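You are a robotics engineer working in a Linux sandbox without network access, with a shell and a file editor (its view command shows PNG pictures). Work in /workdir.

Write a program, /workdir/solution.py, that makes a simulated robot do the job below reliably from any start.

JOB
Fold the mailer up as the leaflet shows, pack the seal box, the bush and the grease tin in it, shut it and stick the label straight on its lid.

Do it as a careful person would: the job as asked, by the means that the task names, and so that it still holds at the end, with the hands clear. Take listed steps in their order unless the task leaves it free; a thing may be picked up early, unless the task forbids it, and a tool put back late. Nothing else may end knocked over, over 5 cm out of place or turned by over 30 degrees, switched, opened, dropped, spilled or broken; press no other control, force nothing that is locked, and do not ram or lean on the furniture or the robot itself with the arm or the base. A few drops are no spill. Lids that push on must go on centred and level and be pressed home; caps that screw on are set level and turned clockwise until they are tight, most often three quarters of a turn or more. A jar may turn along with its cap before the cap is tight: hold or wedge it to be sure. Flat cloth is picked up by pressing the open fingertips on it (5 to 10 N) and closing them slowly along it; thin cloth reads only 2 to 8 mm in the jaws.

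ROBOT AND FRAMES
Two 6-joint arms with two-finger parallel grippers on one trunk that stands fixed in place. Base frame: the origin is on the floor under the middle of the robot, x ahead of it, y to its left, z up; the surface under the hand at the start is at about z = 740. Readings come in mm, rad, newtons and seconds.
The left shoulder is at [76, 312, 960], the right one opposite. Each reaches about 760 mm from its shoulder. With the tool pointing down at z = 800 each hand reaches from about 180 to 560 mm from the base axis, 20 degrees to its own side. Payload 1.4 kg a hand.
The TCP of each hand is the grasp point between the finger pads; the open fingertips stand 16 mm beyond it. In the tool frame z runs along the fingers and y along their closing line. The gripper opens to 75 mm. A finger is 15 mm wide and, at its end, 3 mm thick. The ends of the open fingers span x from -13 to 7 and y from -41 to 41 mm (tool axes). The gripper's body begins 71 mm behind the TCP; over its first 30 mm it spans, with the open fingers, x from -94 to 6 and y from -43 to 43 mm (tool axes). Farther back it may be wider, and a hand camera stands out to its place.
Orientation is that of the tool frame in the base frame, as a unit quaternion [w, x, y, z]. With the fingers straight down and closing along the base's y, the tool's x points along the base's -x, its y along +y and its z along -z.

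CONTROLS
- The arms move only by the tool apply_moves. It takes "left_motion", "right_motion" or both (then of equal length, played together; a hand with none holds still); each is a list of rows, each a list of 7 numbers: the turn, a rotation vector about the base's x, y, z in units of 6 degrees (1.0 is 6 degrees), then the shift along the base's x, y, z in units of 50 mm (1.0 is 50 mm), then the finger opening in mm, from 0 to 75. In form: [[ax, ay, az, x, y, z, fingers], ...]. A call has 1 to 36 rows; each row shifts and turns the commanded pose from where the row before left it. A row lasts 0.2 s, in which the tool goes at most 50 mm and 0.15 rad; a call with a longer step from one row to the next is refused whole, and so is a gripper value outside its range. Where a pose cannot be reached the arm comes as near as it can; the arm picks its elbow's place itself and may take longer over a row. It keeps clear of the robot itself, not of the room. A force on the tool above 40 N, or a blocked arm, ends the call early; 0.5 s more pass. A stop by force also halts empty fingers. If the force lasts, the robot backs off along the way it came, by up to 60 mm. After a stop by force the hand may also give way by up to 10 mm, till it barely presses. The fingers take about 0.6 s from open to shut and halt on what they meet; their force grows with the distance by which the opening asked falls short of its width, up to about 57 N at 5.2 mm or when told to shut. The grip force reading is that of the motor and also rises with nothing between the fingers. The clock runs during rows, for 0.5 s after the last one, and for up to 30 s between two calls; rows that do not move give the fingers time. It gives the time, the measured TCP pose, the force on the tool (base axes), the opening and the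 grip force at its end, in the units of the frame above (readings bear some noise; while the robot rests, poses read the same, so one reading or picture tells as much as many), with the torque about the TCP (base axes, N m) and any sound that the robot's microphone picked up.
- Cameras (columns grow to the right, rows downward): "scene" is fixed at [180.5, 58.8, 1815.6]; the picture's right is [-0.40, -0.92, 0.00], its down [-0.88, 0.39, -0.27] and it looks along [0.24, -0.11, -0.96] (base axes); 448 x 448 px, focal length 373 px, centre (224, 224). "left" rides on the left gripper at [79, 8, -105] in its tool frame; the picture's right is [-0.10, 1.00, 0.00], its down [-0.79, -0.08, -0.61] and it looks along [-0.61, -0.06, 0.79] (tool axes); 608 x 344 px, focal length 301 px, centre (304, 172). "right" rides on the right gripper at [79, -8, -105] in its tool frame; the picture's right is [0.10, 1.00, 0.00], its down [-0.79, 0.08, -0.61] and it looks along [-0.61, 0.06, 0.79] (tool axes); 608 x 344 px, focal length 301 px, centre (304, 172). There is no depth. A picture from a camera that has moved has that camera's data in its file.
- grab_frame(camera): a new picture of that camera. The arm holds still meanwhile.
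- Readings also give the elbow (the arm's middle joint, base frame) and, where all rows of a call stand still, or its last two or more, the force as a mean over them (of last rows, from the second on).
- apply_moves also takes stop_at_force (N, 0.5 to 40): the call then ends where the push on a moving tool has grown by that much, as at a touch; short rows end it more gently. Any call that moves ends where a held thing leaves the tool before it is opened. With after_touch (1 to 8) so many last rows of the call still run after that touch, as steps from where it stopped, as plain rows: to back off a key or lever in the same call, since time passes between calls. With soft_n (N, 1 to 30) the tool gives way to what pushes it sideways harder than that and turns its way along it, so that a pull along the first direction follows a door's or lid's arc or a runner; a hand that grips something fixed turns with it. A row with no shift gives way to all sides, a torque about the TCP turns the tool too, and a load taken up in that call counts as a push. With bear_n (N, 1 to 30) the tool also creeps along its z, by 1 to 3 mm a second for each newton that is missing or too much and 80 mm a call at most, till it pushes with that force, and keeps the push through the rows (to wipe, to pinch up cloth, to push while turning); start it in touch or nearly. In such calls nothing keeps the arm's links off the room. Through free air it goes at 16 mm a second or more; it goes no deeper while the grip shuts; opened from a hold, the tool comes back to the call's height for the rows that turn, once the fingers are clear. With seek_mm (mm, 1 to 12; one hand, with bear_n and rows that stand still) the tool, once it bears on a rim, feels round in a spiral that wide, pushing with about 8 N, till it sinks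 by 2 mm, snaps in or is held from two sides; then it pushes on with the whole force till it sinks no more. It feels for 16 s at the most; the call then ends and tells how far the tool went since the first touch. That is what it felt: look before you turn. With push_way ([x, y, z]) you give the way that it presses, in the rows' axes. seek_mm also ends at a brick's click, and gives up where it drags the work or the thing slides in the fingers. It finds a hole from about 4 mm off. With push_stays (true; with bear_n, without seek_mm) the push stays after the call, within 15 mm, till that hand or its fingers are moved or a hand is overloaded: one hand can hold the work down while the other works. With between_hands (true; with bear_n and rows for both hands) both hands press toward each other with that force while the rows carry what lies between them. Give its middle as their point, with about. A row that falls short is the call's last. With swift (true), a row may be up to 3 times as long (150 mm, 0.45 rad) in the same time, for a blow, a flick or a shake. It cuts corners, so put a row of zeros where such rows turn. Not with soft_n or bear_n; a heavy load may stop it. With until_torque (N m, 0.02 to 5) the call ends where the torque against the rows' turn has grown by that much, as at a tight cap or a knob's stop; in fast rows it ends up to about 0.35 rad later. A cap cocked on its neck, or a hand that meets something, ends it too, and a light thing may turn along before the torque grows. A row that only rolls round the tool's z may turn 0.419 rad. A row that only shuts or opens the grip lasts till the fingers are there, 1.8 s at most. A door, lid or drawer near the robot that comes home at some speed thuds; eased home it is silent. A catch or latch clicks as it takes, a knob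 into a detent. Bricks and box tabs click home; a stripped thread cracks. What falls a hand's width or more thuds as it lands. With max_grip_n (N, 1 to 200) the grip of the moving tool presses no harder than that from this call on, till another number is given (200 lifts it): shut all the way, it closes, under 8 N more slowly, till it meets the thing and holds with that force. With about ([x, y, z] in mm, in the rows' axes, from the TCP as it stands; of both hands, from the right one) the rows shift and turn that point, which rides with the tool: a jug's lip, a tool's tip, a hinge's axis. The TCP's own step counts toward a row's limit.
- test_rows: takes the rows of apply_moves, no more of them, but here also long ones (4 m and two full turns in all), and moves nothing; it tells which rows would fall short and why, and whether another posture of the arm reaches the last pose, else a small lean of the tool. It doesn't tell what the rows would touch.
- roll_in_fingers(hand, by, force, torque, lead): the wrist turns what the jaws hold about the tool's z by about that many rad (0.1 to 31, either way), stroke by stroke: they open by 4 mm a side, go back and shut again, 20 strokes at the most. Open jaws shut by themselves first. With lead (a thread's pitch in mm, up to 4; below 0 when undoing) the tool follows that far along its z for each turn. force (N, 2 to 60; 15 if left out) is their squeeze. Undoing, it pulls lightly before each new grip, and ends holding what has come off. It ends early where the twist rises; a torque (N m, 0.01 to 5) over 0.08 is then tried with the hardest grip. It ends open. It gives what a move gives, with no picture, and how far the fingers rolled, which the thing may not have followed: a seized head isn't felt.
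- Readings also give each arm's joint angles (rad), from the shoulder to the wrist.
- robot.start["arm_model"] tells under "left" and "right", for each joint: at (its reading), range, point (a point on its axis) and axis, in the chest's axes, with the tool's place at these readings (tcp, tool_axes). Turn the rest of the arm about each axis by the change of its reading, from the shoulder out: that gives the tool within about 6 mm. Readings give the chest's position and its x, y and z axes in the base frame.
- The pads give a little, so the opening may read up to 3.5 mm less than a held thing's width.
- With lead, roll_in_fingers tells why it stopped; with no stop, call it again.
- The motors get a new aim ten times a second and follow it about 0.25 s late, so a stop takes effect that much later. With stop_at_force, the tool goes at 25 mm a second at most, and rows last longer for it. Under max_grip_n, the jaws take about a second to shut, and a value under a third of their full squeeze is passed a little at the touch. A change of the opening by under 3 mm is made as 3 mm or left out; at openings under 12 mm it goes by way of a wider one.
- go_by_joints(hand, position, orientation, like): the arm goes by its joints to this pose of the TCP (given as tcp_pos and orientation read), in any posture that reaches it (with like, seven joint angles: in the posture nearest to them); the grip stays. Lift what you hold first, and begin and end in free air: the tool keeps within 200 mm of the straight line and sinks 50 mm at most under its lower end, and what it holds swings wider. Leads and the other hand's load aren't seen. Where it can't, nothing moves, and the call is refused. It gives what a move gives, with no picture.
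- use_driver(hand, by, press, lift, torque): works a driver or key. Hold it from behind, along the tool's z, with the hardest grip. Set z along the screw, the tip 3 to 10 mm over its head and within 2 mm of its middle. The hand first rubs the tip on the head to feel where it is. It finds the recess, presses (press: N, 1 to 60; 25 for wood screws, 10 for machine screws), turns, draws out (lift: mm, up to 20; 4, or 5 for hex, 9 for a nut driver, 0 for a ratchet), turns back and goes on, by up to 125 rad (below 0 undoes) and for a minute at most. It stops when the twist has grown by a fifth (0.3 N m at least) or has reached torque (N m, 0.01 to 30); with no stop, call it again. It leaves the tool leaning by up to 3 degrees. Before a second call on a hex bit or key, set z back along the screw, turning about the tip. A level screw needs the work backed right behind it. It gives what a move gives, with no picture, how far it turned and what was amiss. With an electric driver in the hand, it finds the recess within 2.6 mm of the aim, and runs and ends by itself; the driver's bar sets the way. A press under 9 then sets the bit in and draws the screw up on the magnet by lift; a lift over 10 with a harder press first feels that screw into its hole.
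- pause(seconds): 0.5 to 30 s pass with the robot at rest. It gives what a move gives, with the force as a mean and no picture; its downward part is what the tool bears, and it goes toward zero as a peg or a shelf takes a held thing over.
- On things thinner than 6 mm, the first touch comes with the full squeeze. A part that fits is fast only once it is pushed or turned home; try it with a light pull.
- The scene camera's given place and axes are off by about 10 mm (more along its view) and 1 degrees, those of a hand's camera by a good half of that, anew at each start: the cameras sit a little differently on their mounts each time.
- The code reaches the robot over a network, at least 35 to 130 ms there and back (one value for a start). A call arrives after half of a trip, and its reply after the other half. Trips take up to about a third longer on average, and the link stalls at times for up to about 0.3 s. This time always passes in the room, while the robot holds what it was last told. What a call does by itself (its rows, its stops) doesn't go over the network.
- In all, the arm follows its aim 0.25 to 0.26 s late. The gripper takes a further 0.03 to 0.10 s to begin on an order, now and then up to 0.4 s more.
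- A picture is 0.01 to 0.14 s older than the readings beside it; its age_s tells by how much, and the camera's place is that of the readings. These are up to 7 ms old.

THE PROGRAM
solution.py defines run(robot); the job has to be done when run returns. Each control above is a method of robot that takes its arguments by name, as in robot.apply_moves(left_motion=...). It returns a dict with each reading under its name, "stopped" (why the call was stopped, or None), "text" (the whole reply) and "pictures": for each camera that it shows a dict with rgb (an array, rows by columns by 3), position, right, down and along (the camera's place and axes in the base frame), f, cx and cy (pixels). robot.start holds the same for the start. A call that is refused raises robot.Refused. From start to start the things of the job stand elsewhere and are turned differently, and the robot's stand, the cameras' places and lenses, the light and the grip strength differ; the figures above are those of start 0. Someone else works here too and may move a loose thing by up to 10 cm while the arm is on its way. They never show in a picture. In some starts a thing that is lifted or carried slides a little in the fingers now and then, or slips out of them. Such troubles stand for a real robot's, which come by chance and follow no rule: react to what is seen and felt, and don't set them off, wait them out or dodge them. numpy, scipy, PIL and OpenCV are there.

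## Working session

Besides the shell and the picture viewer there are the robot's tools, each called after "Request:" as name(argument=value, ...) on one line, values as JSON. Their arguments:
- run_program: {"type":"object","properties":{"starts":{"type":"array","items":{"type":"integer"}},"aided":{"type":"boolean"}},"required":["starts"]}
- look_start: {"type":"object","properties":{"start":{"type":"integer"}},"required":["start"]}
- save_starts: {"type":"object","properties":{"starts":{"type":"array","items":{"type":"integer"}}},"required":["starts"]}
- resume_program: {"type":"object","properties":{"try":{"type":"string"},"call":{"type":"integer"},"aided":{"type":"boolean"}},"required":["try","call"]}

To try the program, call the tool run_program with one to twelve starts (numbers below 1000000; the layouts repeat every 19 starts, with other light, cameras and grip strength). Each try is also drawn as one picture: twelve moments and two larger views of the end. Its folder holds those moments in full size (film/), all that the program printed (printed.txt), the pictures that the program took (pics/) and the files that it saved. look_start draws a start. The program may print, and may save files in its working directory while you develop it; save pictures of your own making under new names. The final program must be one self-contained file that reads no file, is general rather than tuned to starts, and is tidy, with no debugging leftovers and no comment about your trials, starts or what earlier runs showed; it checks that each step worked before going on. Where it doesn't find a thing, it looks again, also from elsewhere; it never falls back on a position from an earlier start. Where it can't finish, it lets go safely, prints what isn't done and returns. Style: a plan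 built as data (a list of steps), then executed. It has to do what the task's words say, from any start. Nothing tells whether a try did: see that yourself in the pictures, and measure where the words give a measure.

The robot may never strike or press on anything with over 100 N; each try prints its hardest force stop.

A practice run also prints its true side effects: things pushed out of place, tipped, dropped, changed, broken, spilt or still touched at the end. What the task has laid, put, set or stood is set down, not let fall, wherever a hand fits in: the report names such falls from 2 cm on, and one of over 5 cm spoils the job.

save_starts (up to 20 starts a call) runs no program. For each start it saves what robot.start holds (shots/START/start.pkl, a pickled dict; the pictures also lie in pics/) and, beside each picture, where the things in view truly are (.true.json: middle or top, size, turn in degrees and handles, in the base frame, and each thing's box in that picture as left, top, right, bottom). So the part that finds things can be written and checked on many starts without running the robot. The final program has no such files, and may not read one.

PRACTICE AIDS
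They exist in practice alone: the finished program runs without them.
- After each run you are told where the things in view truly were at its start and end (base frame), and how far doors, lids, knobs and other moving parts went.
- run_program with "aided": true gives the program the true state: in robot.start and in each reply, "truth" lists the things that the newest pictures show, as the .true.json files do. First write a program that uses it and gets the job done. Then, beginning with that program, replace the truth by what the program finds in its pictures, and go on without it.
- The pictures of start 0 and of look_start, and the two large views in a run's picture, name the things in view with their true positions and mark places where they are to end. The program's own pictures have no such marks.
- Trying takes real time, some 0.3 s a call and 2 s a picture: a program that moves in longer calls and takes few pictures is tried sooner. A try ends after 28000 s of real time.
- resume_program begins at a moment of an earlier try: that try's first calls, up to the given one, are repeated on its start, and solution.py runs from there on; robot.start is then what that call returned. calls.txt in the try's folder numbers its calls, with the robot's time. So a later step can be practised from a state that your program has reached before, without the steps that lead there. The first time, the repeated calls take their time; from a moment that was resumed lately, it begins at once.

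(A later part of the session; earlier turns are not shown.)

```bash
cd /workdir; cat dev/src/2_see.py
```

```text
# ---------------------------------------------------------------- pictures

def outward(project, points, tangents, normals):
    """Pixel positions of edge points and the unit normals there that point the way of `normals`."""
    pixels = project(points)
    across = unit((project(points + tangents) - pixels)[:, ::-1] * (1, -1))
    return pixels, across * np.sign(((project(points + normals) - pixels) * across).sum(1))[:, None]


def sample(image, pixels, order=1):
    return map_coordinates(image, [pixels[..., 1], pixels[..., 0]], order=order, cval=np.nan, output=float)


def find_edges(image, inside, pixels, normals, reach):
    """Seeks, within `reach` px along each normal, where `image` drops on leaving the mask `inside`.

    Returns the places and the drops as a share of the level within (nan where nothing is seen).
    """
    steps = np.arange(-reach - 3, reach + 3.1, 0.5)
    probes = pixels[:, None] + normals[:, None] * steps[:, None]
    level = sample(image, probes)
    drop = (level[:, 3:-9] - level[:, 9:-3]) / np.maximum(level[:, 1:-11], 20)
    drop *= sample(inside, probes[:, 1:-11], 0)
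    merit = np.minimum(np.nan_to_num(drop), 1) + 0.05 * np.nan_to_num(drop) - 0.35 * np.abs(steps[6:-6]) / reach
    rows, best = np.arange(len(pixels))[:, None], merit.argmax(1)[:, None]
    around = best + 6 + np.arange(-4, 4)
    slope = np.nan_to_num(level[rows, around] - level[rows, around + 1]).clip(0) + 1e-6
    offset = (slope * (steps[around] + 0.25)).sum(1) / slope.sum(1)
    return pixels + normals * offset[:, None], drop[rows, best][:, 0]


class View:
    """A picture, its camera's pose, and what the hands hide in it."""

    def __init__(self, picture, place, axes, hands):
        self.rgb, self.place, self.axes, self.read = picture["rgb"], place, axes, (place, axes)
        self.focal, self.centre = picture["f"], vec(picture["cx"], picture["cy"]) - 0.5
        self.hidden = np.zeros(self.rgb.shape[:2], np.uint8)
        for corners in hands:
            between = (corners[:, None] + (corners - corners[:, None]) * np.linspace(0, 1, 6)[:, None, None, None])
            ahead = between[(between - place) @ axes[:, 2] > 15]
            if len(ahead) > 2:
                cv2.fillConvexPoly(self.hidden, cv2.convexHull(self.project(ahead).astype(np.int32)), 1)
        self.hidden = cv2.dilate(self.hidden, np.ones((13, 13), np.uint8)) > 0

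    def project(self, points, place=None, axes=None):
        local = (points - (self.place if place is None else place)) @ (self.axes if axes is None else axes)
        return local[..., :2] / np.maximum(local[..., 2:], 1) * self.focal + self.centre

    def rays(self, pixels):
        return unit(np.c_[(pixels - self.centre) / self.focal, np.ones(len(pixels))] @ self.axes.T)

    def on_plane(self, pixels, height):
        rays = self.rays(np.asarray(pixels, float).reshape(-1, 2))
        return self.place + rays * ((height - self.place[2]) / np.minimum(rays[:, 2:], -1e-3))

    def blueness(self):
        """How much blue exceeds red, and where the picture has the card's colour (nan if hidden)."""
        red, green, blue = np.moveaxis(self.rgb.astype(np.float32), 2, 0)
        excess = blue - red
        card = (excess > 0.2 * (blue + red) + 4) & (green - red > 0.2 * excess)
        return np.where(self.hidden, np.nan, excess), np.where(self.hidden, np.nan, card)


# ---------------------------------------------------------------- the mailer

CARD = 2.6
Panel = namedtuple("Panel", "parent hinge out corners")


def mailer_panels():
    """The blank's panels: what each hangs on, a point of its crease, the way out from it, its outline."""
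    def both(half):
        return half + [(-u, v) for u, v in half[::-1]]

    def flip(corners, u_sign, v_sign=1):
        return [(u * u_sign, v * v_sign) for u, v in corners][::u_sign * v_sign]

    def strip(u0, half0, u1, half1):
        return [(u0, -half0), (u1, -half1), (u1, half1), (u0, half0)]

    ear = [(87.3, 57), (130, 57.5), (136.6, 61), (136.6, 94.8), (111.7, 109), (87.3, 110.6)]
    wing = [(80, 114.5), (86.8, 116.7), (98.5, 122), (109, 131.3), (119, 143.8), (129.1, 159.8),
            (129.2, 193.8), (80, 211.1)]
    tuck = [(74.8, 218.3), (74.8, 249.4), (72.8, 257.6), (68.5, 264.1), (62.5, 268.7), (54.1, 270.9)]
    panels = {
        "floor": Panel(None, (0, 0), (0, 1), both([(90.8, -54), (90.8, 54)])),
        "front wall": Panel("floor", (0, -54), (0, -1),
                            both([(4, -102), (9, -106), (11, -112.5), (87.3, -112.5), (87.3, -54)])),
        "back wall": Panel("floor", (0, 54), (0, 1), both([(87.3, 54), (87.3, 113)])),
        "lid": Panel("back wall", (0, 113), (0, 1), both([(80, 113), (80, 218.3)])),
        "tuck flap": Panel("lid", (0, 218.3), (0, 1), both(tuck)),
    }
    for s, side in NAME.items():
        for name, parent, u, corners in (
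                ("front ear", "front wall", 87.3, flip(ear, 1, -1)),
                ("back ear", "back wall", 87.3, ear),
                ("lid wing", "lid", 80, wing),
                ("outer wall", "floor", 90.8, strip(90.8, 55.3, 150, 55.3)),
                ("wall top", side + " outer wall", 150, strip(150, 51.3, 156.6, 51)),
                ("inner wall", side + " wall top", 156.6, strip(156.6, 51, 212.4, 48.2))):
            panels[f"{side} {name}"] = Panel(parent, (s * u, 0), (s, 0), flip(corners, s))
    return panels


PANELS = mailer_panels()
RASTER_ORIGIN = vec(220, 120)


def blank_raster():
    """The flat blank at 1 px per mm, each panel filled with its number."""
    raster = np.full((400, 440), -1, np.int16)
    for number, panel in enumerate(PANELS.values()):
        cv2.fillPoly(raster, [np.round(panel.corners + RASTER_ORIGIN).astype(np.int32)], number)
    return raster


def blank_borders():
    """Points along the panels' borders: panel number, place, outward normal, and whether it is a cut."""
    rows = []
    for number, panel in enumerate(PANELS.values()):
        corners = np.array(panel.corners, float)
        for a, b in zip(corners, np.roll(corners, -1, 0)):
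            along = unit(b - a)
            normal = vec(along[1], -along[0])
            for distance in np.arange(2.5, norm(b - a) - 2.4, 3.5):
                point = a + along * distance
                column, line = np.round(point + 1.6 * normal + RASTER_ORIGIN).astype(int)
                rows.append((number, *point, 0, *normal, 0, RASTER[line, column] < 0))
    rows = np.array(rows)
    return rows[:, 0].astype(int), rows[:, 1:4], rows[:, 4:7], rows[:, 7] > 0


RASTER = blank_raster()
BORDER_PANEL, BORDER_POINT, BORDER_NORMAL, BORDER_CUT = blank_borders()


class Mailer:
    """The mailer's place on the table (x, y, turn) and the angle of each crease."""

    def __init__(self, place, folds=None):
        self.place = vec(*place)
        self.folds = dict(folds or dict.fromkeys(PANELS, 0.0))

    def changed(self, shift=0, folds=()):
        return Mailer(self.place + shift, {**self.folds, **dict(folds)})

    @property
    def origin(self):
        return vec(*self.place[:2], TABLE)

    @property
    def axes(self):
        return rz(self.place[2])

    def frames(self):
        """For each panel, the turn and shift that take its middle sheet from the blank to the room."""
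        frames = {None: (self.axes, self.origin + UP * CARD / 2)}
        for name, panel in PANELS.items():
            axes, shift = frames[panel.parent]
            (out_u, out_v), hinge = panel.out, vec(*panel.hinge, 0)
            fold = ry(-out_u * self.folds[name]) if out_u else rx(out_v * self.folds[name])
            frames[name] = axes @ fold, shift + axes @ (hinge - fold @ hinge)
        return (np.array([frames[name][k] for name in PANELS]) for k in (0, 1))

    def points(self, numbers, flat):
        axes, shifts = self.frames()
        return np.einsum("nij,nj->ni", axes[numbers], flat) + shifts[numbers]

    def surface(self, spacing, without=()):
        """Points spread over the panels."""
        lines, columns = np.nonzero(~np.isin(RASTER[::spacing, ::spacing], (-1, *without)))
        flat = np.c_[np.c_[columns, lines] * spacing - RASTER_ORIGIN, np.zeros(len(lines))]
        return self.points(RASTER[lines * spacing, columns * spacing], flat)

    def depth(self, eye, rays):
        """How far each ray goes before it meets a panel."""
        axes, shifts = self.frames()
        eyes, local = np.einsum("pji,pj->pi", axes, eye - shifts), rays @ axes
        reach = -eyes[:, None, 2] / np.where(np.abs(local[..., 2]) < 1e-6, 1e-6, local[..., 2])
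        spot = eyes[:, None, :2] + local[..., :2] * reach[..., None] + RASTER_ORIGIN
        spot = np.round(spot.clip(0, (439, 399))).astype(int)
        met = (RASTER[spot[..., 1], spot[..., 0]] == np.arange(len(PANELS))[:, None]) & (reach > 0)
        return np.where(met, reach, np.inf).min(0)

    def edges(self, view, only=slice(None)):
        """The border points at which this view should show the card's colour end.

        Returns their panels, their places on the blank, their pixels and the outward normals there.
        """
        numbers, flat, cut = BORDER_PANEL[only], BORDER_POINT[only], BORDER_CUT[only]
        axes = next(self.frames())[numbers]
        faces = axes[:, :, 2]
        normals = np.einsum("nij,nj->ni", axes, BORDER_NORMAL[only])
        toward = view.place - self.points(numbers, flat)
        distance, facing = norm(toward), (unit(toward) * faces).sum(1)
        flat = flat + np.outer(np.sign(facing), UP * CARD / 2)
        points = self.points(numbers, flat)
        pixels, across = outward(view.project, points, np.cross(faces, normals), normals)
        seen = self.depth(view.place, unit(points - normals - view.place)) > distance - 3 - 3 / (abs(facing) + 0.01)
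        alone = np.isinf(self.depth(view.place, view.rays(pixels + across * (2 + 3 * view.focal / distance)[:, None])))
        rim = cut & ((unit(toward) * normals).sum(1) * CARD * view.focal / distance > 1.2)
        keep = seen & (alone | rim) & (abs(facing) > 0.15) & (toward @ view.axes[:, 2] < -30)
        return numbers[keep], flat[keep], pixels[keep], across[keep]


def match_edges(mailer, view, colours, reach, only=slice(None)):
    """Pairs the mailer's borders with edges in a view; also tells how many were looked for."""
    numbers, flat, pixels, across = mailer.edges(view, only)
    found, drop = find_edges(*colours, pixels, across, reach)
    good = np.nan_to_num(drop) > 0.55
    return (numbers[good], flat[good], found[good], across[good]), int(np.isfinite(drop).sum())


def support(mailer, views, colours, reach=3, only=slice(None)):
    """How many border points show an edge where they should, and how many could."""
    matches = [match_edges(mailer, view, colour, reach, only) for view, colour in zip(views, colours)]
    return sum(len(match[0]) for match, _ in matches), sum(count for _, count in matches)


def search_place(mailer, views, colours, span, without=()):
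    """The place within `span` (x, y, turn) at which most of the mailer lies on the card's colour."""
    body = (mailer.surface(12, without) - mailer.origin) @ mailer.axes
    maps = [np.pad(np.nan_to_num(3 * card - 2), 1) for _, card in colours]
    place = mailer.place
    for scale in (1, 0.2):
        dx, dy, turns = (np.linspace(-s, s, n) * scale for s, n in zip(span, (21, 21, 13)))
        shifts, scores = block(dx + place[0], dy + place[1], (TABLE,)), 0
        points = np.array([body @ rz(place[2] + turn).T + shifts[:, None] for turn in turns], np.float32)
        for view, merit in zip(views, maps):
            spot = (view.project(points) + 1.5).clip(0, np.array(merit.shape[::-1]) - 1).astype(int)
            scores = scores + merit[spot[..., 1], spot[..., 0]].sum(-1)
        turn, shift = np.unravel_index(np.argmax(scores), scores.shape)
        place = vec(*shifts[shift, :2], place[2] + turns[turn])
    return Mailer(place, mailer.folds)


def refine(mailer, views, colours, creases, reaches, only=slice(None), give=0.2):
    """Fits the mailer's place, these creases and small errors of the cameras to the edges in the views.

    `give` is the weight, in px per mm, that keeps the place where it was. The views take their new poses.
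    """
    count = 3 + len(creases)
    weights = np.r_[np.full(3, give), np.full(len(creases), 0.3), np.tile((1, 1, 1, 4, 4, 4), len(views))]

    def changed(x):
        folds = ((name, mailer.folds[name] + d) for name, d in zip(creases, x[3:]))
        return mailer.changed(x[:3], folds), [(view.read[0] + d[:3], rotation(d[3:]) @ view.read[1])
                                              for view, d in zip(views, x[count:].reshape(-1, 6))]

    x = np.concatenate([np.zeros(count)] + [np.r_[view.place - view.read[0], turn_of(view.axes @ view.read[1].T)]
                                            for view in views])
    fitted = mailer
    for reach in reaches:
        matches = [match_edges(fitted, view, colour, reach, only)[0] for view, colour in zip(views, colours)]
        scale = max(reach / 4, 0.8)

        def misfit(x):
            trial, poses = changed(x)
            gaps = np.concatenate([((view.project(trial.points(numbers, flat), *pose) - found) * across).sum(1)
                                   for view, pose, (numbers, flat, found, across) in zip(views, poses, matches)])
            return np.r_[np.sign(gaps) * np.sqrt(np.log1p((gaps / scale) ** 2)) * min(scale, 1), x * weights]

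        x = least_squares(misfit, x, max_nfev=8).x
        fitted, poses = changed(x)
        for view, pose in zip(views, poses):
            view.place, view.axes = pose
    return fitted


def carried_by(*creases):
    """The numbers of the panels that turn with these creases."""
    family = list(creases)
    for name, panel in PANELS.items():
        family += [name] * (panel.parent in family)
    return [list(PANELS).index(name) for name in family]


def scan_crease(mailer, views, colours, crease, low, high, only):
    """Tries a crease over its range and keeps the angle that the edges bear out best."""
    trials = [mailer.changed(folds={crease: angle}) for angle in np.arange(low, high + 1, 2.0)]
    counts = np.array([support(trial, views, colours, 2, only) for trial in trials])
    return trials[np.argmax(np.convolve(counts @ (1, -0.35), (0.4, 1, 0.4), "same"))]


def track(mailer, views, ranges, span):
    """The mailer as the views show it, and the share of its edges that they bear out."""
    colours = [view.blueness() for view in views]
    mailer = mailer.changed(folds={name: np.clip(mailer.folds[name], *limits) for name, limits in ranges.items()})
    unsure = carried_by(*ranges)
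    mailer = search_place(mailer, views, colours, span, unsure)
    mailer = refine(mailer, views, colours, [], (8, 4), ~np.isin(BORDER_PANEL, unsure))
    names = list(ranges)
    for k, name in enumerate(names):
        later = [other for other in names[k + 1:] if carried_by(other)[0] in carried_by(name)]
        only = np.isin(BORDER_PANEL, carried_by(name)) & ~np.isin(BORDER_PANEL, carried_by(*later))
        mailer = scan_crease(mailer, views, colours, name, *ranges[name], only)
    mailer = refine(mailer, views, colours, list(PANELS)[1:], (6, 4, 3))
    found, sought = support(mailer, views, colours, 2)
    return mailer, found / max(sought, 100)


def locate_camera(mailer, view):
    """The camera's pose from the blank's outline, with a weight matrix for it; None if it won't fit."""
    colours, place, axes, x = view.blueness(), view.place, view.axes, np.zeros(6)
    for reach in (36, 24, 14, 8, 4, 3):
        (numbers, flat, found, across), count = match_edges(mailer, view, colours, reach)
        if len(found) < 40:
            return None
        points = mailer.points(numbers, flat)

        def misfit(x):
            pixels = view.project(points, place + x[:3], rotation(x[3:] / 3.5) @ axes)
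            return np.r_[((pixels - found) * across).sum(1), x * reach / 150]

        fit = least_squares(misfit, x, loss="cauchy", f_scale=reach / 5)
        x = fit.x
        view.place, view.axes = place + x[:3], rotation(x[3:] / 3.5) @ axes
    if np.median(np.abs(fit.fun[:-6])) > 0.45 or len(found) < 0.7 * count:
        return None
    spread = np.linalg.inv(fit.jac.T @ fit.jac) * 0.3 ** 2 + np.eye(6) * 0.6 ** 2
    return np.linalg.cholesky(np.linalg.inv(spread)).T


def locate_fingers(arm, views):
    """Points on the open fingertips' outline (tool axes), their pixels and the outline's normals."""
    tint = np.mean([np.abs(view.rgb[..., 2].astype(float) - view.rgb[..., 0]) for view in views], 0)
    grey = np.median(tint[:110]) - tint
    inside = (grey > 0.5 * np.median(grey[230:270, 150:190])).astype(float)
    corners = np.array([(7, 7, -5), (7, 3, 16), (7, 0, 16), (-7, 0, 16), (-19, 0, 0)]) + (0, arm.width / 2, 0)
    rows = [(mirror * (a + (b - a) * k), mirror * unit(b - a), mirror * vec(*normal))
            for mirror in (vec(1, 1, 1), vec(1, -1, 1))
            for a, b, normal, shares in zip(corners, corners[1:], [(0, 1, 0), (0, 0, 1), (0, -1, 0), (0, -1, 0)],
                                            [np.linspace(0.1, 0.85, 6), (0.4, 0.5, 0.6), (0.3, 0.5, 0.7), (0.3, 0.6)])
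            for k in shares]
    points, tangents, normals = map(np.array, zip(*rows))
    x = np.zeros(6)

    def project(points, x):
        return views[0].project(points, *arm.mount(np.r_[np.zeros(12), x * ERROR_SPREAD[12:]]))

    for reach in (28, 20, 12, 6, 3, 3):
        pixels, across = outward(lambda p: project(p, x), points, tangents, normals)
        found, drop = find_edges(grey, inside, pixels, across, reach)
        good = np.nan_to_num(drop) > 0.35
        x = least_squares(lambda x: np.r_[((project(points, x) - found) * across).sum(1)[good], x * 0.5],
                          x, loss="soft_l1", f_scale=reach / 4).x
    return points[good], found[good], across[good]
```

```bash
cd /workdir; cat dev/src/3_cell.py
```

```text
# ---------------------------------------------------------------- the robot and what it knows

class Side:
    """Turns poses given for the mailer's right side into waypoints for its right or left side."""

    def __init__(self, mailer, sign):
        self.origin, self.sign = mailer.origin, sign
        self.turn = mailer.axes * (sign, 1, 1)
        self.folds = {name.replace(NAME[sign] + " ", ""): angle for name, angle in mailer.folds.items()}

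    def spot(self, panel, u, v, folds=()):
        """Where a point of the blank is with these creases changed, and the way that its inner face looks."""
        folds = {**self.folds, **dict(folds)}
        axes, shifts = Mailer((0, 0, 0), {name: folds.get(name.replace("right ", ""), 0) for name in PANELS}).frames()
        number = list(PANELS).index(panel if panel in PANELS else "right " + panel)
        return axes[number] @ vec(u, v, 0) + shifts[number] - UP * TABLE, axes[number][:, 2]

    def way(self, point, axes, grip, finger=0, force=(0, 0, 0), pace=40):
        """Puts the end of a pad (finger +1 or -1, by the tool's y) or the middle (0) at `point`, pushing there."""
        offset = self.turn @ axes[:, 1] * finger * grip / 2
        force = self.turn @ vec(*force)
        return Way(self.origin + self.turn @ vec(*point) - offset, self.turn @ axes * (1, self.sign, 1),
                   grip, np.r_[force, np.cross(offset / 1000, force)], pace)

    def shifted(self, way, *shift, pace=30):
        return way._replace(tip=way.tip + self.turn @ vec(*shift), load=np.zeros(6), pace=pace)


def raised(way, height, pace=40):
    return way._replace(tip=way.tip + UP * height, load=np.zeros(6), pace=pace)


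def hand_points(way):
    return np.concatenate(hand_parts(way.grip)) @ way.axes.T + way.tip


class Cell:
    """The robot, its arms, and the latest knowledge of the mailer and the table."""

    def __init__(self, robot):
        self.robot = robot
        self.arms = {side: Arm(side, robot.start) for side in NAME}
        self.mailer = Mailer((340, 0, -90))
        self.table = None
        self.things = {}
        self.heard = ""

    def side(self, sign):
        return Side(self.mailer, sign)

    def move(self, paths, by_joints=False, free=False, still=0, grip_force=None):
        """Takes the hands along their waypoints together; `free` says that they end touching nothing."""
        samples = {side: self.arms[side].sample(ways, by_joints) for side, ways in paths.items()}
        count = max(map(len, samples.values())) + still
        for side, path in samples.items():
            if min(joint_margin(joints) for joints, _, _ in path) < 0:
                raise Trouble(f"the {NAME[side]} hand cannot reach there")
            path += path[-1:] * (count - len(path))
        options = {"max_grip_n": grip_force} if grip_force else {}
        done = 0
        while done < count:
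            done += self.send({NAME[side] + "_motion": [self.arms[side].row(*row) for row in path[done:done + 36]]
                               for side, path in samples.items()}, options)
        for side, ways in paths.items():
            self.arms[side].goal = ways[-1]
            if free:
                self.arms[side].trim()

    def send(self, motions, options):
        """Plays rows and tells how many were done; card that slips from between the fingers only delays them."""
        try:
            reply = self.robot.apply_moves(**motions, **options)
            fault = reply["stopped"] or ("out of reach" in reply["text"] and "an arm fell short")
        except self.robot.Refused as refusal:
            reply, fault = self.robot.pause(seconds=0.5), str(refusal)
        self.heard += reply["text"]
        for arm in self.arms.values():
            arm.read(reply)
            if fault and (arm.name + "_motion" in motions or arm.name in fault):
                arm.restart()
        slip = re.search(r"row (\d+).*left the tool", fault or "")
        if fault and not slip:
            raise Trouble(fault)
        return int(slip[1]) if slip else 36

    def hands(self):
        return [part @ axes.T + tip for arm in self.arms.values()
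                for tip, axes in [arm.pose()] for part in hand_parts(arm.width)]

    def view(self, side):
        arm = self.arms[side]
        picture = self.robot.grab_frame(camera=arm.name)["pictures"][arm.name]
        view = View(picture, *arm.camera(arm.joints, arm.gravity(arm.joints), arm.errors), [])
        tip, axes = arm.pose()
        mount = tip - axes @ TIP + axes @ arm.mount(arm.errors)[0]
        view = View(picture, view.place, view.axes, [part for part in self.hands() if norm(part.mean(0) - mount) > 40])
        view.side, view.joints, view.torques = side, arm.joints, arm.gravity(arm.joints)
        return view

    def scene_view(self):
        picture = self.robot.grab_frame(camera="scene")["pictures"]["scene"]
        axes = np.c_[picture["right"], picture["down"], picture["along"]]
        return View(picture, vec(*picture["position"]), axes, self.hands())

    def home(self, *sides):
        """Takes the hands to where their cameras overlook the mailer from its front corners."""
        self.move({side: [self.side(side).way((150, -85, 215), attitude(-35, 20), 75)] for side in sides or NAME},
                  True, True)

    def look(self, ranges=None, span=(12, 12, 6)):
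        """Finds the mailer's place anew, and the creases named in `ranges`, each within its range."""
        self.home()
        views = [self.view(side) for side in NAME]
        self.mailer, share = track(self.mailer, views, ranges or {}, span)
        return self.mailer.folds

    def aim(self, side, creases=()):
        """Looks from close by. Returns the mailer's side, shifted by what this hand is off by here."""
        view = self.view(side)
        seen = refine(self.mailer, [view], [view.blueness()], creases, (24, 12, 6, 3))
        tip = self.arms[side].pose()[0]
        true_tip = view.place + view.axes @ view.read[1].T @ (tip - view.read[0])
        self.mailer = Mailer(self.mailer.place, seen.folds)
        frame = Side(seen, side)
        frame.origin = frame.origin + tip - true_tip
        return frame

    def park(self, *sides):
        self.move({side: [Way(vec(290, -380 * side, 930), attitude(180), 0)] for side in sides}, True, True)


# ---------------------------------------------------------------- calibration

def calibration_poses(arm, mailer, count):
    """Poses, as unlike each other as can be, from which the hand's camera sees the blank."""
    random, poses = np.random.default_rng(0), []
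    for _ in range(4000):
        axes = attitude(random.uniform(30, 330), random.uniform(-30, 25), random.uniform(-35, 35))
        sight = axes @ vec(-0.4, 0, 0.92)
        target = mailer.origin + mailer.axes @ vec(random.uniform(-50, 50), random.uniform(0, 80), 0)
        way = Way(target - sight * random.uniform(240, 380) + axes @ (TIP - arm.camera_place), axes, 75)
        points = hand_points(way)
        if (sight[2] < -0.75 and points[:, 2].min() > TABLE + 105 and 215 < points[:, 0].min()
                and points[:, 0].max() < 560 and joint_margin(arm.joints_for(way.tip, axes)) > 0.15):
            poses.append(way)
        if len(poses) == 120:
            break
    postures = np.array([arm.joints_for(way.tip, way.axes) for way in poses]) * (1, 1, 1, 1.5, 1.5, 0.7)
    picks = [np.argmin(norm(postures - postures.mean(0)))]
    while len(picks) < count:
        picks.append(np.argmax(norm(postures[:, None] - postures[picks]).min(1)))
    return [poses[k] for k in picks[:1] + sorted(picks[1:], key=lambda k: postures[k, 5])]


def fit_errors(cell, sights, fingers):
    """Fits both arms' errors and the blank's place to the camera poses and fingertips seen so far."""
    arms, start = list(cell.arms.values()), cell.mailer

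    def misfit(x):
        mailer, parts = start.changed(x[36:]), [x[36:] / (50, 50, 20)]
        for arm, errors in zip(arms, x[:36].reshape(2, 18)):
            parts.append((errors - ERROR_MEAN) / ERROR_SPREAD)
            for view, place, axes, weight in (sight for sight in sights if sight[0].side == arm.side):
                camera = arm.camera(view.joints, view.torques, errors)
                parts.append(weight @ np.r_[mailer.axes.T @ (camera[0] - mailer.origin) - place,
                                            turn_of(mailer.axes.T @ camera[1] @ axes.T) * 3.5])
            if arm.side in fingers:
                points, found, across = fingers[arm.side]
                parts.append(((sights[0][0].project(points, *arm.mount(errors)) - found) * across).sum(1))
        return np.concatenate(parts)

    x = least_squares(misfit, np.r_[arms[0].errors, arms[1].errors, 0, 0, 0], loss="soft_l1", f_scale=2,
                      x_scale=np.r_[ERROR_SPREAD, ERROR_SPREAD, 3, 3, 1], max_nfev=8).x
    cell.mailer = start.changed(x[36:])
    for arm, errors in zip(arms, x[:36].reshape(2, 18)):
        arm.errors = errors
        arm.goal = Way(*arm.pose(arm.aim), arm.goal.grip)
    return np.sqrt(np.mean(misfit(x) ** 2))


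def calibrate(cell):
    """Learns each arm's errors from pictures of the flat blank and of the fingertips."""
    cell.park(RIGHT, LEFT)
    views = [cell.scene_view()] + survey(cell)
    cell.mailer = search_place(Mailer((340, 0, -90)), views, [view.blueness() for view in views], (180, 260, 54))
    sights, fingers = [], {}
    for side, arm in cell.arms.items():
        own = []
        for way in calibration_poses(arm, cell.mailer, 8):
            cell.move({side: [way]}, True, True, still=1)
            view = cell.view(side)
            own.append(view)
            weight = locate_camera(cell.mailer, view)
            if weight is not None:
                back = cell.mailer.axes.T
                sights.append((view, back @ (view.place - cell.mailer.origin), back @ view.axes,
                               weight @ np.kron(np.eye(2), back.T)))
                fit_errors(cell, sights, fingers)
        if sum(view.side == side for view, *_ in sights) < 5:
            raise Trouble(f"the {arm.name} camera does not see the blank's outline")
        fingers[side] = locate_fingers(arm, own)
        misfit = fit_errors(cell, sights, fingers)
        cell.park(side)
        views += own
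    if misfit > 2.5:
        raise Trouble("the pictures of the blank do not agree")
    cell.dev = views, sights, fingers, misfit


def survey(cell):
    """Pictures of the table to either side, near and far."""
    views = []
    for x, y, z, lean in ((250, 330, 900, -18), (390, 300, 940, 0)):
        cell.move({side: [Way(vec(x, -y * side, z), attitude(180, lean), 0)] for side in NAME}, True, True, still=1)
        views += [cell.view(side) for side in NAME]
    cell.park(RIGHT, LEFT)
    return views
```

```bash
cd /workdir; cat dev/src/4_fold.py
```

```text
# ---------------------------------------------------------------- moves on the card

def landing(way, height=45):
    """Waypoints that come down on `way` from above and then exert its force."""
    return [raised(way, height), raised(way, 10), raised(way, 0, 6), way._replace(pace=6)]


def hold(cell, side, u, v, head=0, lean=30, grip=60, force=15):
    """Holds the card down on the table with two fingertips."""
    point = (u, v, CARD + 7 * abs(sind(lean)))
    cell.move({side: landing(cell.side(side).way(point, attitude(head, lean), grip, force=-UP * force), 60)})


def let_go(cell, *sides, height=60):
    cell.move({side: [raised(cell.arms[side].goal, 0), raised(cell.arms[side].goal, height)] for side in sides})


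def slide(cell, side, place):
    """Slides the mailer to a new place with two fingertips on its floor."""
    cell.park(-side)
    hold(cell, side, 0, -14, lean=15, grip=66, force=8)
    start, target = cell.arms[side].goal, Mailer(place, cell.mailer.folds)
    turn = target.axes @ cell.mailer.axes.T
    tip = target.origin + turn @ (start.tip - cell.mailer.origin)
    drag = np.r_[5.5 * unit(tip - start.tip), 0, 0, 0]
    end = start._replace(tip=tip, axes=turn @ start.axes, pace=12)
    cell.move({side: [start._replace(load=start.load + drag), end._replace(load=end.load + drag)]})
    behind = (tip - cell.arms[side].pose()[0]) * (1, 1, 0)
    cell.move({side: [end._replace(tip=tip + behind, load=end.load + drag), end]})
    cell.mailer = target
    let_go(cell, side)


def pinch_up(cell, side, edge, head, lean, finger, tilt=35):
    """Bends up an edge that lies flat: one finger pins the card behind the crease, the other lifts the edge."""
    arm, frame, axes = cell.arms[side], cell.side(side), attitude(head, lean, 2.5 * finger)
    out = axes[:, 1] * finger
    middle = vec(*edge, 2 + 7 * abs(sind(lean))) + out * (3.5 - 37.5)
    cell.move({side: [raised(frame.way(middle, axes, 75), 60), raised(frame.way(middle, axes, 75), 14, 20)]}, still=1)
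    frame = cell.aim(side)
    press = frame.way(middle, axes, 75, force=-25 * UP)
    press = press._replace(load=np.r_[press.load[:3], np.cross(frame.turn @ -out * 0.018, press.load[:3])])
    cell.move({side: landing(press)[1:]}, still=1, grip_force=10)
    cell.move({side: [press._replace(grip=0)]})
    pin = middle + UP - out * 35
    for angle in np.linspace(0, tilt, 5):
        way = frame.way(pin, attitude(head, lean, -angle * finger), arm.width, -finger, -25 * UP, 15 if angle else 0.8)
        cell.move({side: [way._replace(grip=0)]})
        if arm.width < 64 - angle / 4:
            break
    clear = frame.way(pin + 14 * UP, attitude(head, lean, -0.8 * angle * finger), 75, -finger, pace=15)
    cell.move({side: [way._replace(grip=75)] * 3 + [way._replace(grip=75, load=np.zeros(6)), clear, raised(clear, 60)]},
              grip_force=200)
    return angle == tilt


def radial(angle):
    """The way out along the back wall at this angle, and the way in which it folds further."""
    return vec(0, cosd(angle), sind(angle)), vec(0, -sind(angle), cosd(angle))


def lift_back_wall(cell, side, peak=108):
    """Raises the back wall and lid by a finger's pad, slid under a wing like a spatula."""
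    frame, start = cell.side(side), cell.mailer.folds["back wall"]

    def spatula(angle, depth=28, drop=0, push=0):
        axes = rx(np.interp(angle, (45, 108), (0, 45))) @ attitude(-90, 12, -58)
        out, on = radial(angle)
        point = vec(129, 54, 1.5) + 112 * out - drop * on + depth * axes[:, 2]
        return frame.way(point, axes, 75, -1, on * push, 12)

    hold(cell, -side, 64, -24, lean=35, grip=50, force=18)
    entry = spatula(start, -25, 12)
    cell.move({side: [raised(entry, 50), entry, spatula(start, 25, 8)]})
    cell.move({side: [spatula(angle, min(56, 28 + 1.5 * (angle - start)), push=min(1.5, (angle - start) / 15))
                      for angle in np.linspace(start, peak, 12)]})
    cell.move({side: [spatula(angle, 56) for angle in np.linspace(peak, 45, 8)] + [spatula(45, -30, 12)]})
    cell.move({side: [frame.shifted(cell.arms[side].goal, 30, -60, 30)]})
    let_go(cell, -side)


def blend(angle, table):
    """The tool's attitude at this angle, from rows of angle, head, lean and tilt."""
    angles, *columns = zip(*table)
    return attitude(*(np.interp(angle, angles, column) for column in columns))


def behind(point, inward, axes, gap=0):
    """Where the shut fingers' end is when it stands `gap` off the card's outer face at `point`."""
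    return point - inward * (gap + CARD / 2 + np.abs(inward @ axes[:, :2]) @ (7, 3))


def sweep(cell, side, pusher, start, end, push, most, step=14):
    """Pushes a flap round, raising or easing the push by what the soft arm is behind or ahead."""
    angle, last, stalls = start, start, 0
    while stalls < 3:
        goal = min(end, max(last, angle + step))
        cell.move({side: [pusher(a, push=push) for a in np.linspace(last, goal, 3)[1:]]})
        way = pusher(goal, push=1)
        lag = (way.tip - cell.arms[side].pose()[0]) @ unit(way.load[:3]) + 0.4 * push
        angle = goal - lag / ((way.tip - pusher(goal - 1).tip) @ unit(way.load[:3]))
        if goal == end and lag < 2:
            break
        stalls += (goal < last + 2) * (1.5 if push == most else 0.5)
        last, push = goal, np.clip(push + 0.17 * lag, 0.3, most)
    return angle


def dwell(cell, side, seconds):
    cell.move({side: [cell.arms[side].goal]}, still=int(5 * seconds))


def ease_back(pusher, reached, rest, gap):
    """Waypoints that follow a flap back to where it rests, and leave it."""
    return [pusher(angle) for angle in np.linspace(reached - 6, min(rest, reached - 6), 6)] + [pusher(min(rest, reached - 6), gap)]


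def crease_back_wall(cell, side, peak=142):
    """Pushes the leaning back wall and lid over forward, so that they stand upright when let go."""
    frame, start = cell.side(side), cell.mailer.folds["back wall"]

    def pusher(angle, gap=0, push=0):
        axes = attitude(-90, np.interp(angle, (45, 85), (14, 0)), -50)
        out, on = radial(angle)
        if angle < 90:
            point = vec(129, 61 + 17 * cosd(angle), 1.5) + 135 * out + 84 * axes[:, 2]
        else:
            point = vec(65, 61, 1.5) + 81 * out - 2 * on
        return frame.way(point - gap * on, axes, 0, force=on * push, pace=14)

    hold(cell, -side, 178, 0, grip=75)
    entry = pusher(start, 14)
    outside = frame.shifted(entry, 95, -10, 10)
    cell.move({side: [frame.shifted(outside, 25, -110, 80), raised(outside, 20), outside, entry]})
    cell.move({side: [pusher(angle, push=(angle - 40) / 40) for angle in np.linspace(start, 110, 9)]})
    reached = sweep(cell, side, pusher, 110, peak, 2.5, 5)
    dwell(cell, side, 14)
    ways = ease_back(pusher, reached, 70, 14)
    cell.move({side: ways + [frame.shifted(ways[-1], 110, 0, 30)]})
    let_go(cell, -side)


def crease_front_wall(cell, side, peak=128, tilt=27):
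    """Scoops up the front wall's raised edge with a pad and pushes the wall over, so that it stands when let go."""
    frame, start = cell.side(side), cell.mailer.folds["front wall"]
    bite = np.clip((58.5 * sind(start) - 4) / cosd(tilt), 3, 10)

    def pusher(angle, gap=0, push=0):
        axes = attitude(0, np.interp(angle, (40, 110), (26, 40)), tilt)
        edge, inward = frame.spot("front wall", 40, -112.5, {"front wall": angle})
        edge, out = edge - inward * CARD / 2, vec(0, -cosd(angle), sind(angle))
        slant, depth = max(0, 90 - tilt - angle), np.interp(angle, (15, 35, 63, 100), (bite, bite - 2, bite + 2, 14))
        point = edge + depth * rx(tilt) @ -UP + gap * axes[:, 1] if slant else edge - depth * out - gap * inward
        return frame.way(point * (1, 1, 0) + UP * max(point[2], 4), axes, 30, 1,
                         push * (inward - out * 0.6 * np.tan(np.radians(slant))), 12)

    hold(cell, -side, 28, 25, -8, 40, 36, 22)
    entry = pusher(start, 10)
    cell.move({side: [raised(entry, 70), raised(entry, 15), entry, pusher(start), pusher(start, push=3)]})
    reached = sweep(cell, side, pusher, start, peak, 3.5, 7)
    dwell(cell, side, 14)
    ways = ease_back(pusher, reached, 72, 10)
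    cell.move({side: ways + [raised(ways[-1], 60)]})
    let_go(cell, -side)


EAR_SWEEPS = {"back": (1, [(0, -78, 5, -50), (50, -105, 12, -50), (100, -118, 28, -50), (125, -120, 30, -40), (170, -108, 30, -22)]),
              "front": (-1, [(50, 30, 40, 30), (85, 15, 46, 8), (170, 15, 46, 0)])}


def crease_ear(cell, side, end, peak=170):
    """Pushes an ear round until it nearly lies against its wall, so that it stays square when let go."""
    frame, (sign, attitudes) = cell.side(side), EAR_SWEEPS[end]
    ear, wall = end + " ear", end + " wall"
    start = frame.folds[ear]

    def pusher(angle, gap=0, push=0):
        axes = blend(angle, attitudes)
        standing = np.interp(angle, (start, start + 25, 100, 170), (frame.folds[wall], 83, 83, 62))
        point, inward = frame.spot(ear, 123, 77 * sign, {ear: angle, wall: standing})
        return frame.way(behind(point, inward, axes, gap), axes, 0, force=inward * push, pace=14)

    hold(cell, -side, 30, 0, 0, 38, 44, 20)
    entry = pusher(start, 12)
    outside = frame.shifted(entry, 32, 0, 5)
    cell.move({side: [frame.shifted(outside, 25, -15 - 15 * sign, 70), outside, entry]})
    reached = sweep(cell, side, pusher, start, peak, 1.2, 4, 22)
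    dwell(cell, side, 3)
    ways = ease_back(pusher, reached, 90, 10)
    cell.move({side: ways + [frame.shifted(ways[-1], 25, -10 - 10 * sign, 60)]})
    let_go(cell, -side)


def wall_grasp(frame, wall, grip=0, tilt=0, back=0, push=0):
    """The pose that holds the front wall at this angle, with the mailer tipped back by `tilt`."""
    hinge, axes = vec(0, 54, 0), rx(90 - wall - tilt) @ attitude(0, 33)
    point = hinge + rx(-tilt) @ (frame.spot("front wall", 40, -88, {"front wall": wall})[0] - hinge)
    return frame.way(point - back * axes[:, 2], axes, grip, force=-UP * push, pace=40 if back else 12)


def take_front_wall(cell, side):
    frame = cell.side(side)
    wall = frame.folds["front wall"]
    cell.move({side: [wall_grasp(frame, wall, 46, back=60), wall_grasp(frame, wall, 46)]})
    cell.move({side: [wall_grasp(frame, wall)]}, still=5, grip_force=15)


def hold_front_wall(cell, side):
    take_front_wall(cell, side)
    cell.move({side: [wall_grasp(cell.side(side), 87, push=14)]})


def free_front_wall(cell, side):
    frame = cell.side(side)
    cell.move({side: [wall_grasp(frame, 87, 46)] * 4 + [wall_grasp(frame, 87, 46, back=70)]}, grip_force=200)


def press_ears(cell, side, force=9):
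    """Stands the front and back walls upright: the fingers' sloping edges press on two ears and draw them in."""
    frame, axes = cell.side(side), attitude(180, -46)

    def presser(share, push=0):
        tops = [frame.spot(f"{end} ear", 126, 100.8 * sign, {f"{end} wall": 91 * share + frame.folds[f"{end} wall"] * (1 - share)})[0]
                for end, sign in (("front", -1), ("back", 1))]
        return np.mean(tops, 0) + vec(-13, 0, 5), tops[1][1] - tops[0][1] - 4, -UP * push

    def way(share, push=0):
        point, grip, force = presser(share, push)
        return frame.way(point, axes, np.clip(grip - max(0, presser(0)[1] - 75), 13, 75), force=force, pace=6)

    cell.move({side: [raised(way(0), 70), raised(way(0), 25, 20)]}, True, True, still=1)
    frame = cell.aim(side)
    cell.move({side: [raised(way(0), 12, 10), way(0), way(0, force)] + [way(share, force) for share in np.linspace(0, 1, 9)]})


ROLL_ATTITUDES = [(20, -90, 10, -55), (90, -90, 20, -42), (135, -90, 28, -25), (180, -90, 28, -8), (240, -90, 28, 0)]


def side_pusher(frame):
    """The angle of a side wall's far end, and the poses in which a finger leads it up and over the ears."""
    outer = frame.folds["outer wall"]
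    start = outer + frame.folds["wall top"] + frame.folds["inner wall"]

    def pusher(angle, gap=0, push=0):
        axes = blend(angle, ROLL_ATTITUDES)
        up = np.interp(angle, (start, max(start + 93 - outer, 125)), (outer, 92))
        folds = {"outer wall": up, "wall top": (angle - up) / 2, "inner wall": (angle - up) / 2}
        point, inward = frame.spot("inner wall", np.interp(angle, (50, 100), (212.4, 195)), -6, folds)
        point = (point - inward * (CARD / 2 + gap) + axes[:, 2] * np.interp(angle, (45, 100), (14, 0))
                 - axes[:, 1] * np.interp(angle, (45, 135, 200), (5, 3, 0)))
        point[2] = max(point[2] + np.interp(angle, (135, 180), (0, 3)), 3)
        return frame.way(point, axes, np.interp(angle, (110, 175, 200, 235, 270), (0, 70, 70, 33, 10)), 1, inward * push, 14)

    return max(start, 8), pusher


def clear_wing(cell, side):
    """Pushes a lid wing back, out of the way of the side wall."""
    frame = cell.side(side)
    edge = frame.spot("lid wing", 129, 178, {"back wall": 90})[0]
    near, far = (frame.way((118, v, 116), attitude(-90, 25, -50), 0, pace=15) for v in (edge[1] - 32, 72))
    cell.move({side: [frame.shifted(near, 30, -10, 25, pace=40), near, far, far, frame.shifted(near, 60, 0, 15)]})


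def raise_side(cell, side, peak=125):
    """Half raises a side wall: one hand tips the mailer back so that a finger of the other gets under it."""
    frame, holder = cell.side(side), cell.side(-side)
    start, pusher = side_pusher(frame)
    entry, skim, wall = pusher(start), np.r_[-1.5 * UP, 0, 0, 0], frame.folds["front wall"]
    outside = frame.shifted(entry, 32, 0, 0, pace=8)
    take_front_wall(cell, -side)
    if holder.folds["outer wall"] > 80:
        cell.move({-side: [wall_grasp(holder, wall, push=8)]})
        clear_wing(cell, side)
    cell.move({side: [raised(outside, 70), raised(outside, 15)]})
    cell.move({-side: [wall_grasp(holder, wall, tilt=tilt) for tilt in (8, 16)]})
    cell.move({side: [outside._replace(load=skim), entry._replace(load=skim, pace=7)]})
    cell.move({-side: [wall_grasp(holder, wall, tilt=8), raised(wall_grasp(holder, wall), -5, 8), wall_grasp(holder, 87, push=14)]})
    reached = sweep(cell, side, pusher, start, peak, 1, 4, 20)
    dwell(cell, side, 3)
    ways = ease_back(pusher, reached, 55, 15)
    cell.move({side: ways + [raised(ways[-1], 50)]})
    free_front_wall(cell, -side)


def roll_side(cell, side):
    """Rolls a half-raised side wall over the ears, and latches it."""
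    frame, first = cell.side(side), cell.side(-side).folds["outer wall"] < 80
    start, pusher = side_pusher(frame)
    (press_ears if first else hold_front_wall)(cell, -side)
    if first:
        clear_wing(cell, side)
    cell.move({side: [raised(pusher(start, 14), 40), pusher(start, 14)]})
    sweep(cell, side, pusher, start, 215, 1, 4, 20)
    cell.move({side: [pusher(225, push=2), pusher(238, push=1.5)]})
    latched = latch_side(cell, side, frame)
    let_go(cell, side, height=70)
    (let_go if first else free_front_wall)(cell, -side)
    return latched


def latch_side(cell, side, frame):
    """Squeezes the inner wall's tabs across the floor, then draws them down into their slots with a light grip."""
    axes, clicks = attitude(-90, 28), cell.heard.count("click")

    def astride(height, grip, push=0, pace=8):
        return frame.way((87 - max(0, grip / 2 - 5), -6, height), axes, grip, force=-UP * push, pace=pace)

    for height, force in ((10, 28), (30, 9), (18, 45), (30, 11), (18, 57), (30, 13)):
        cell.move({side: [astride(height, 28, 5 * (height < 20)), astride(height, 28)]}, grip_force=200)
        cell.move({side: [astride(height, 0)]}, still=5, grip_force=force)
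        if height > 10:
            low = astride(max(10, height - 10), 0, 1.8 * min(force, 9), 3)
            cell.move({side: [astride(height, 0)] * 2 + [low]}, still=1, grip_force=min(force, 10))
        cell.move({side: [cell.arms[side].goal._replace(grip=22, load=np.zeros(6))]}, still=1, grip_force=200)
        if cell.heard.count("click") > clicks:
            return True
    return False
```

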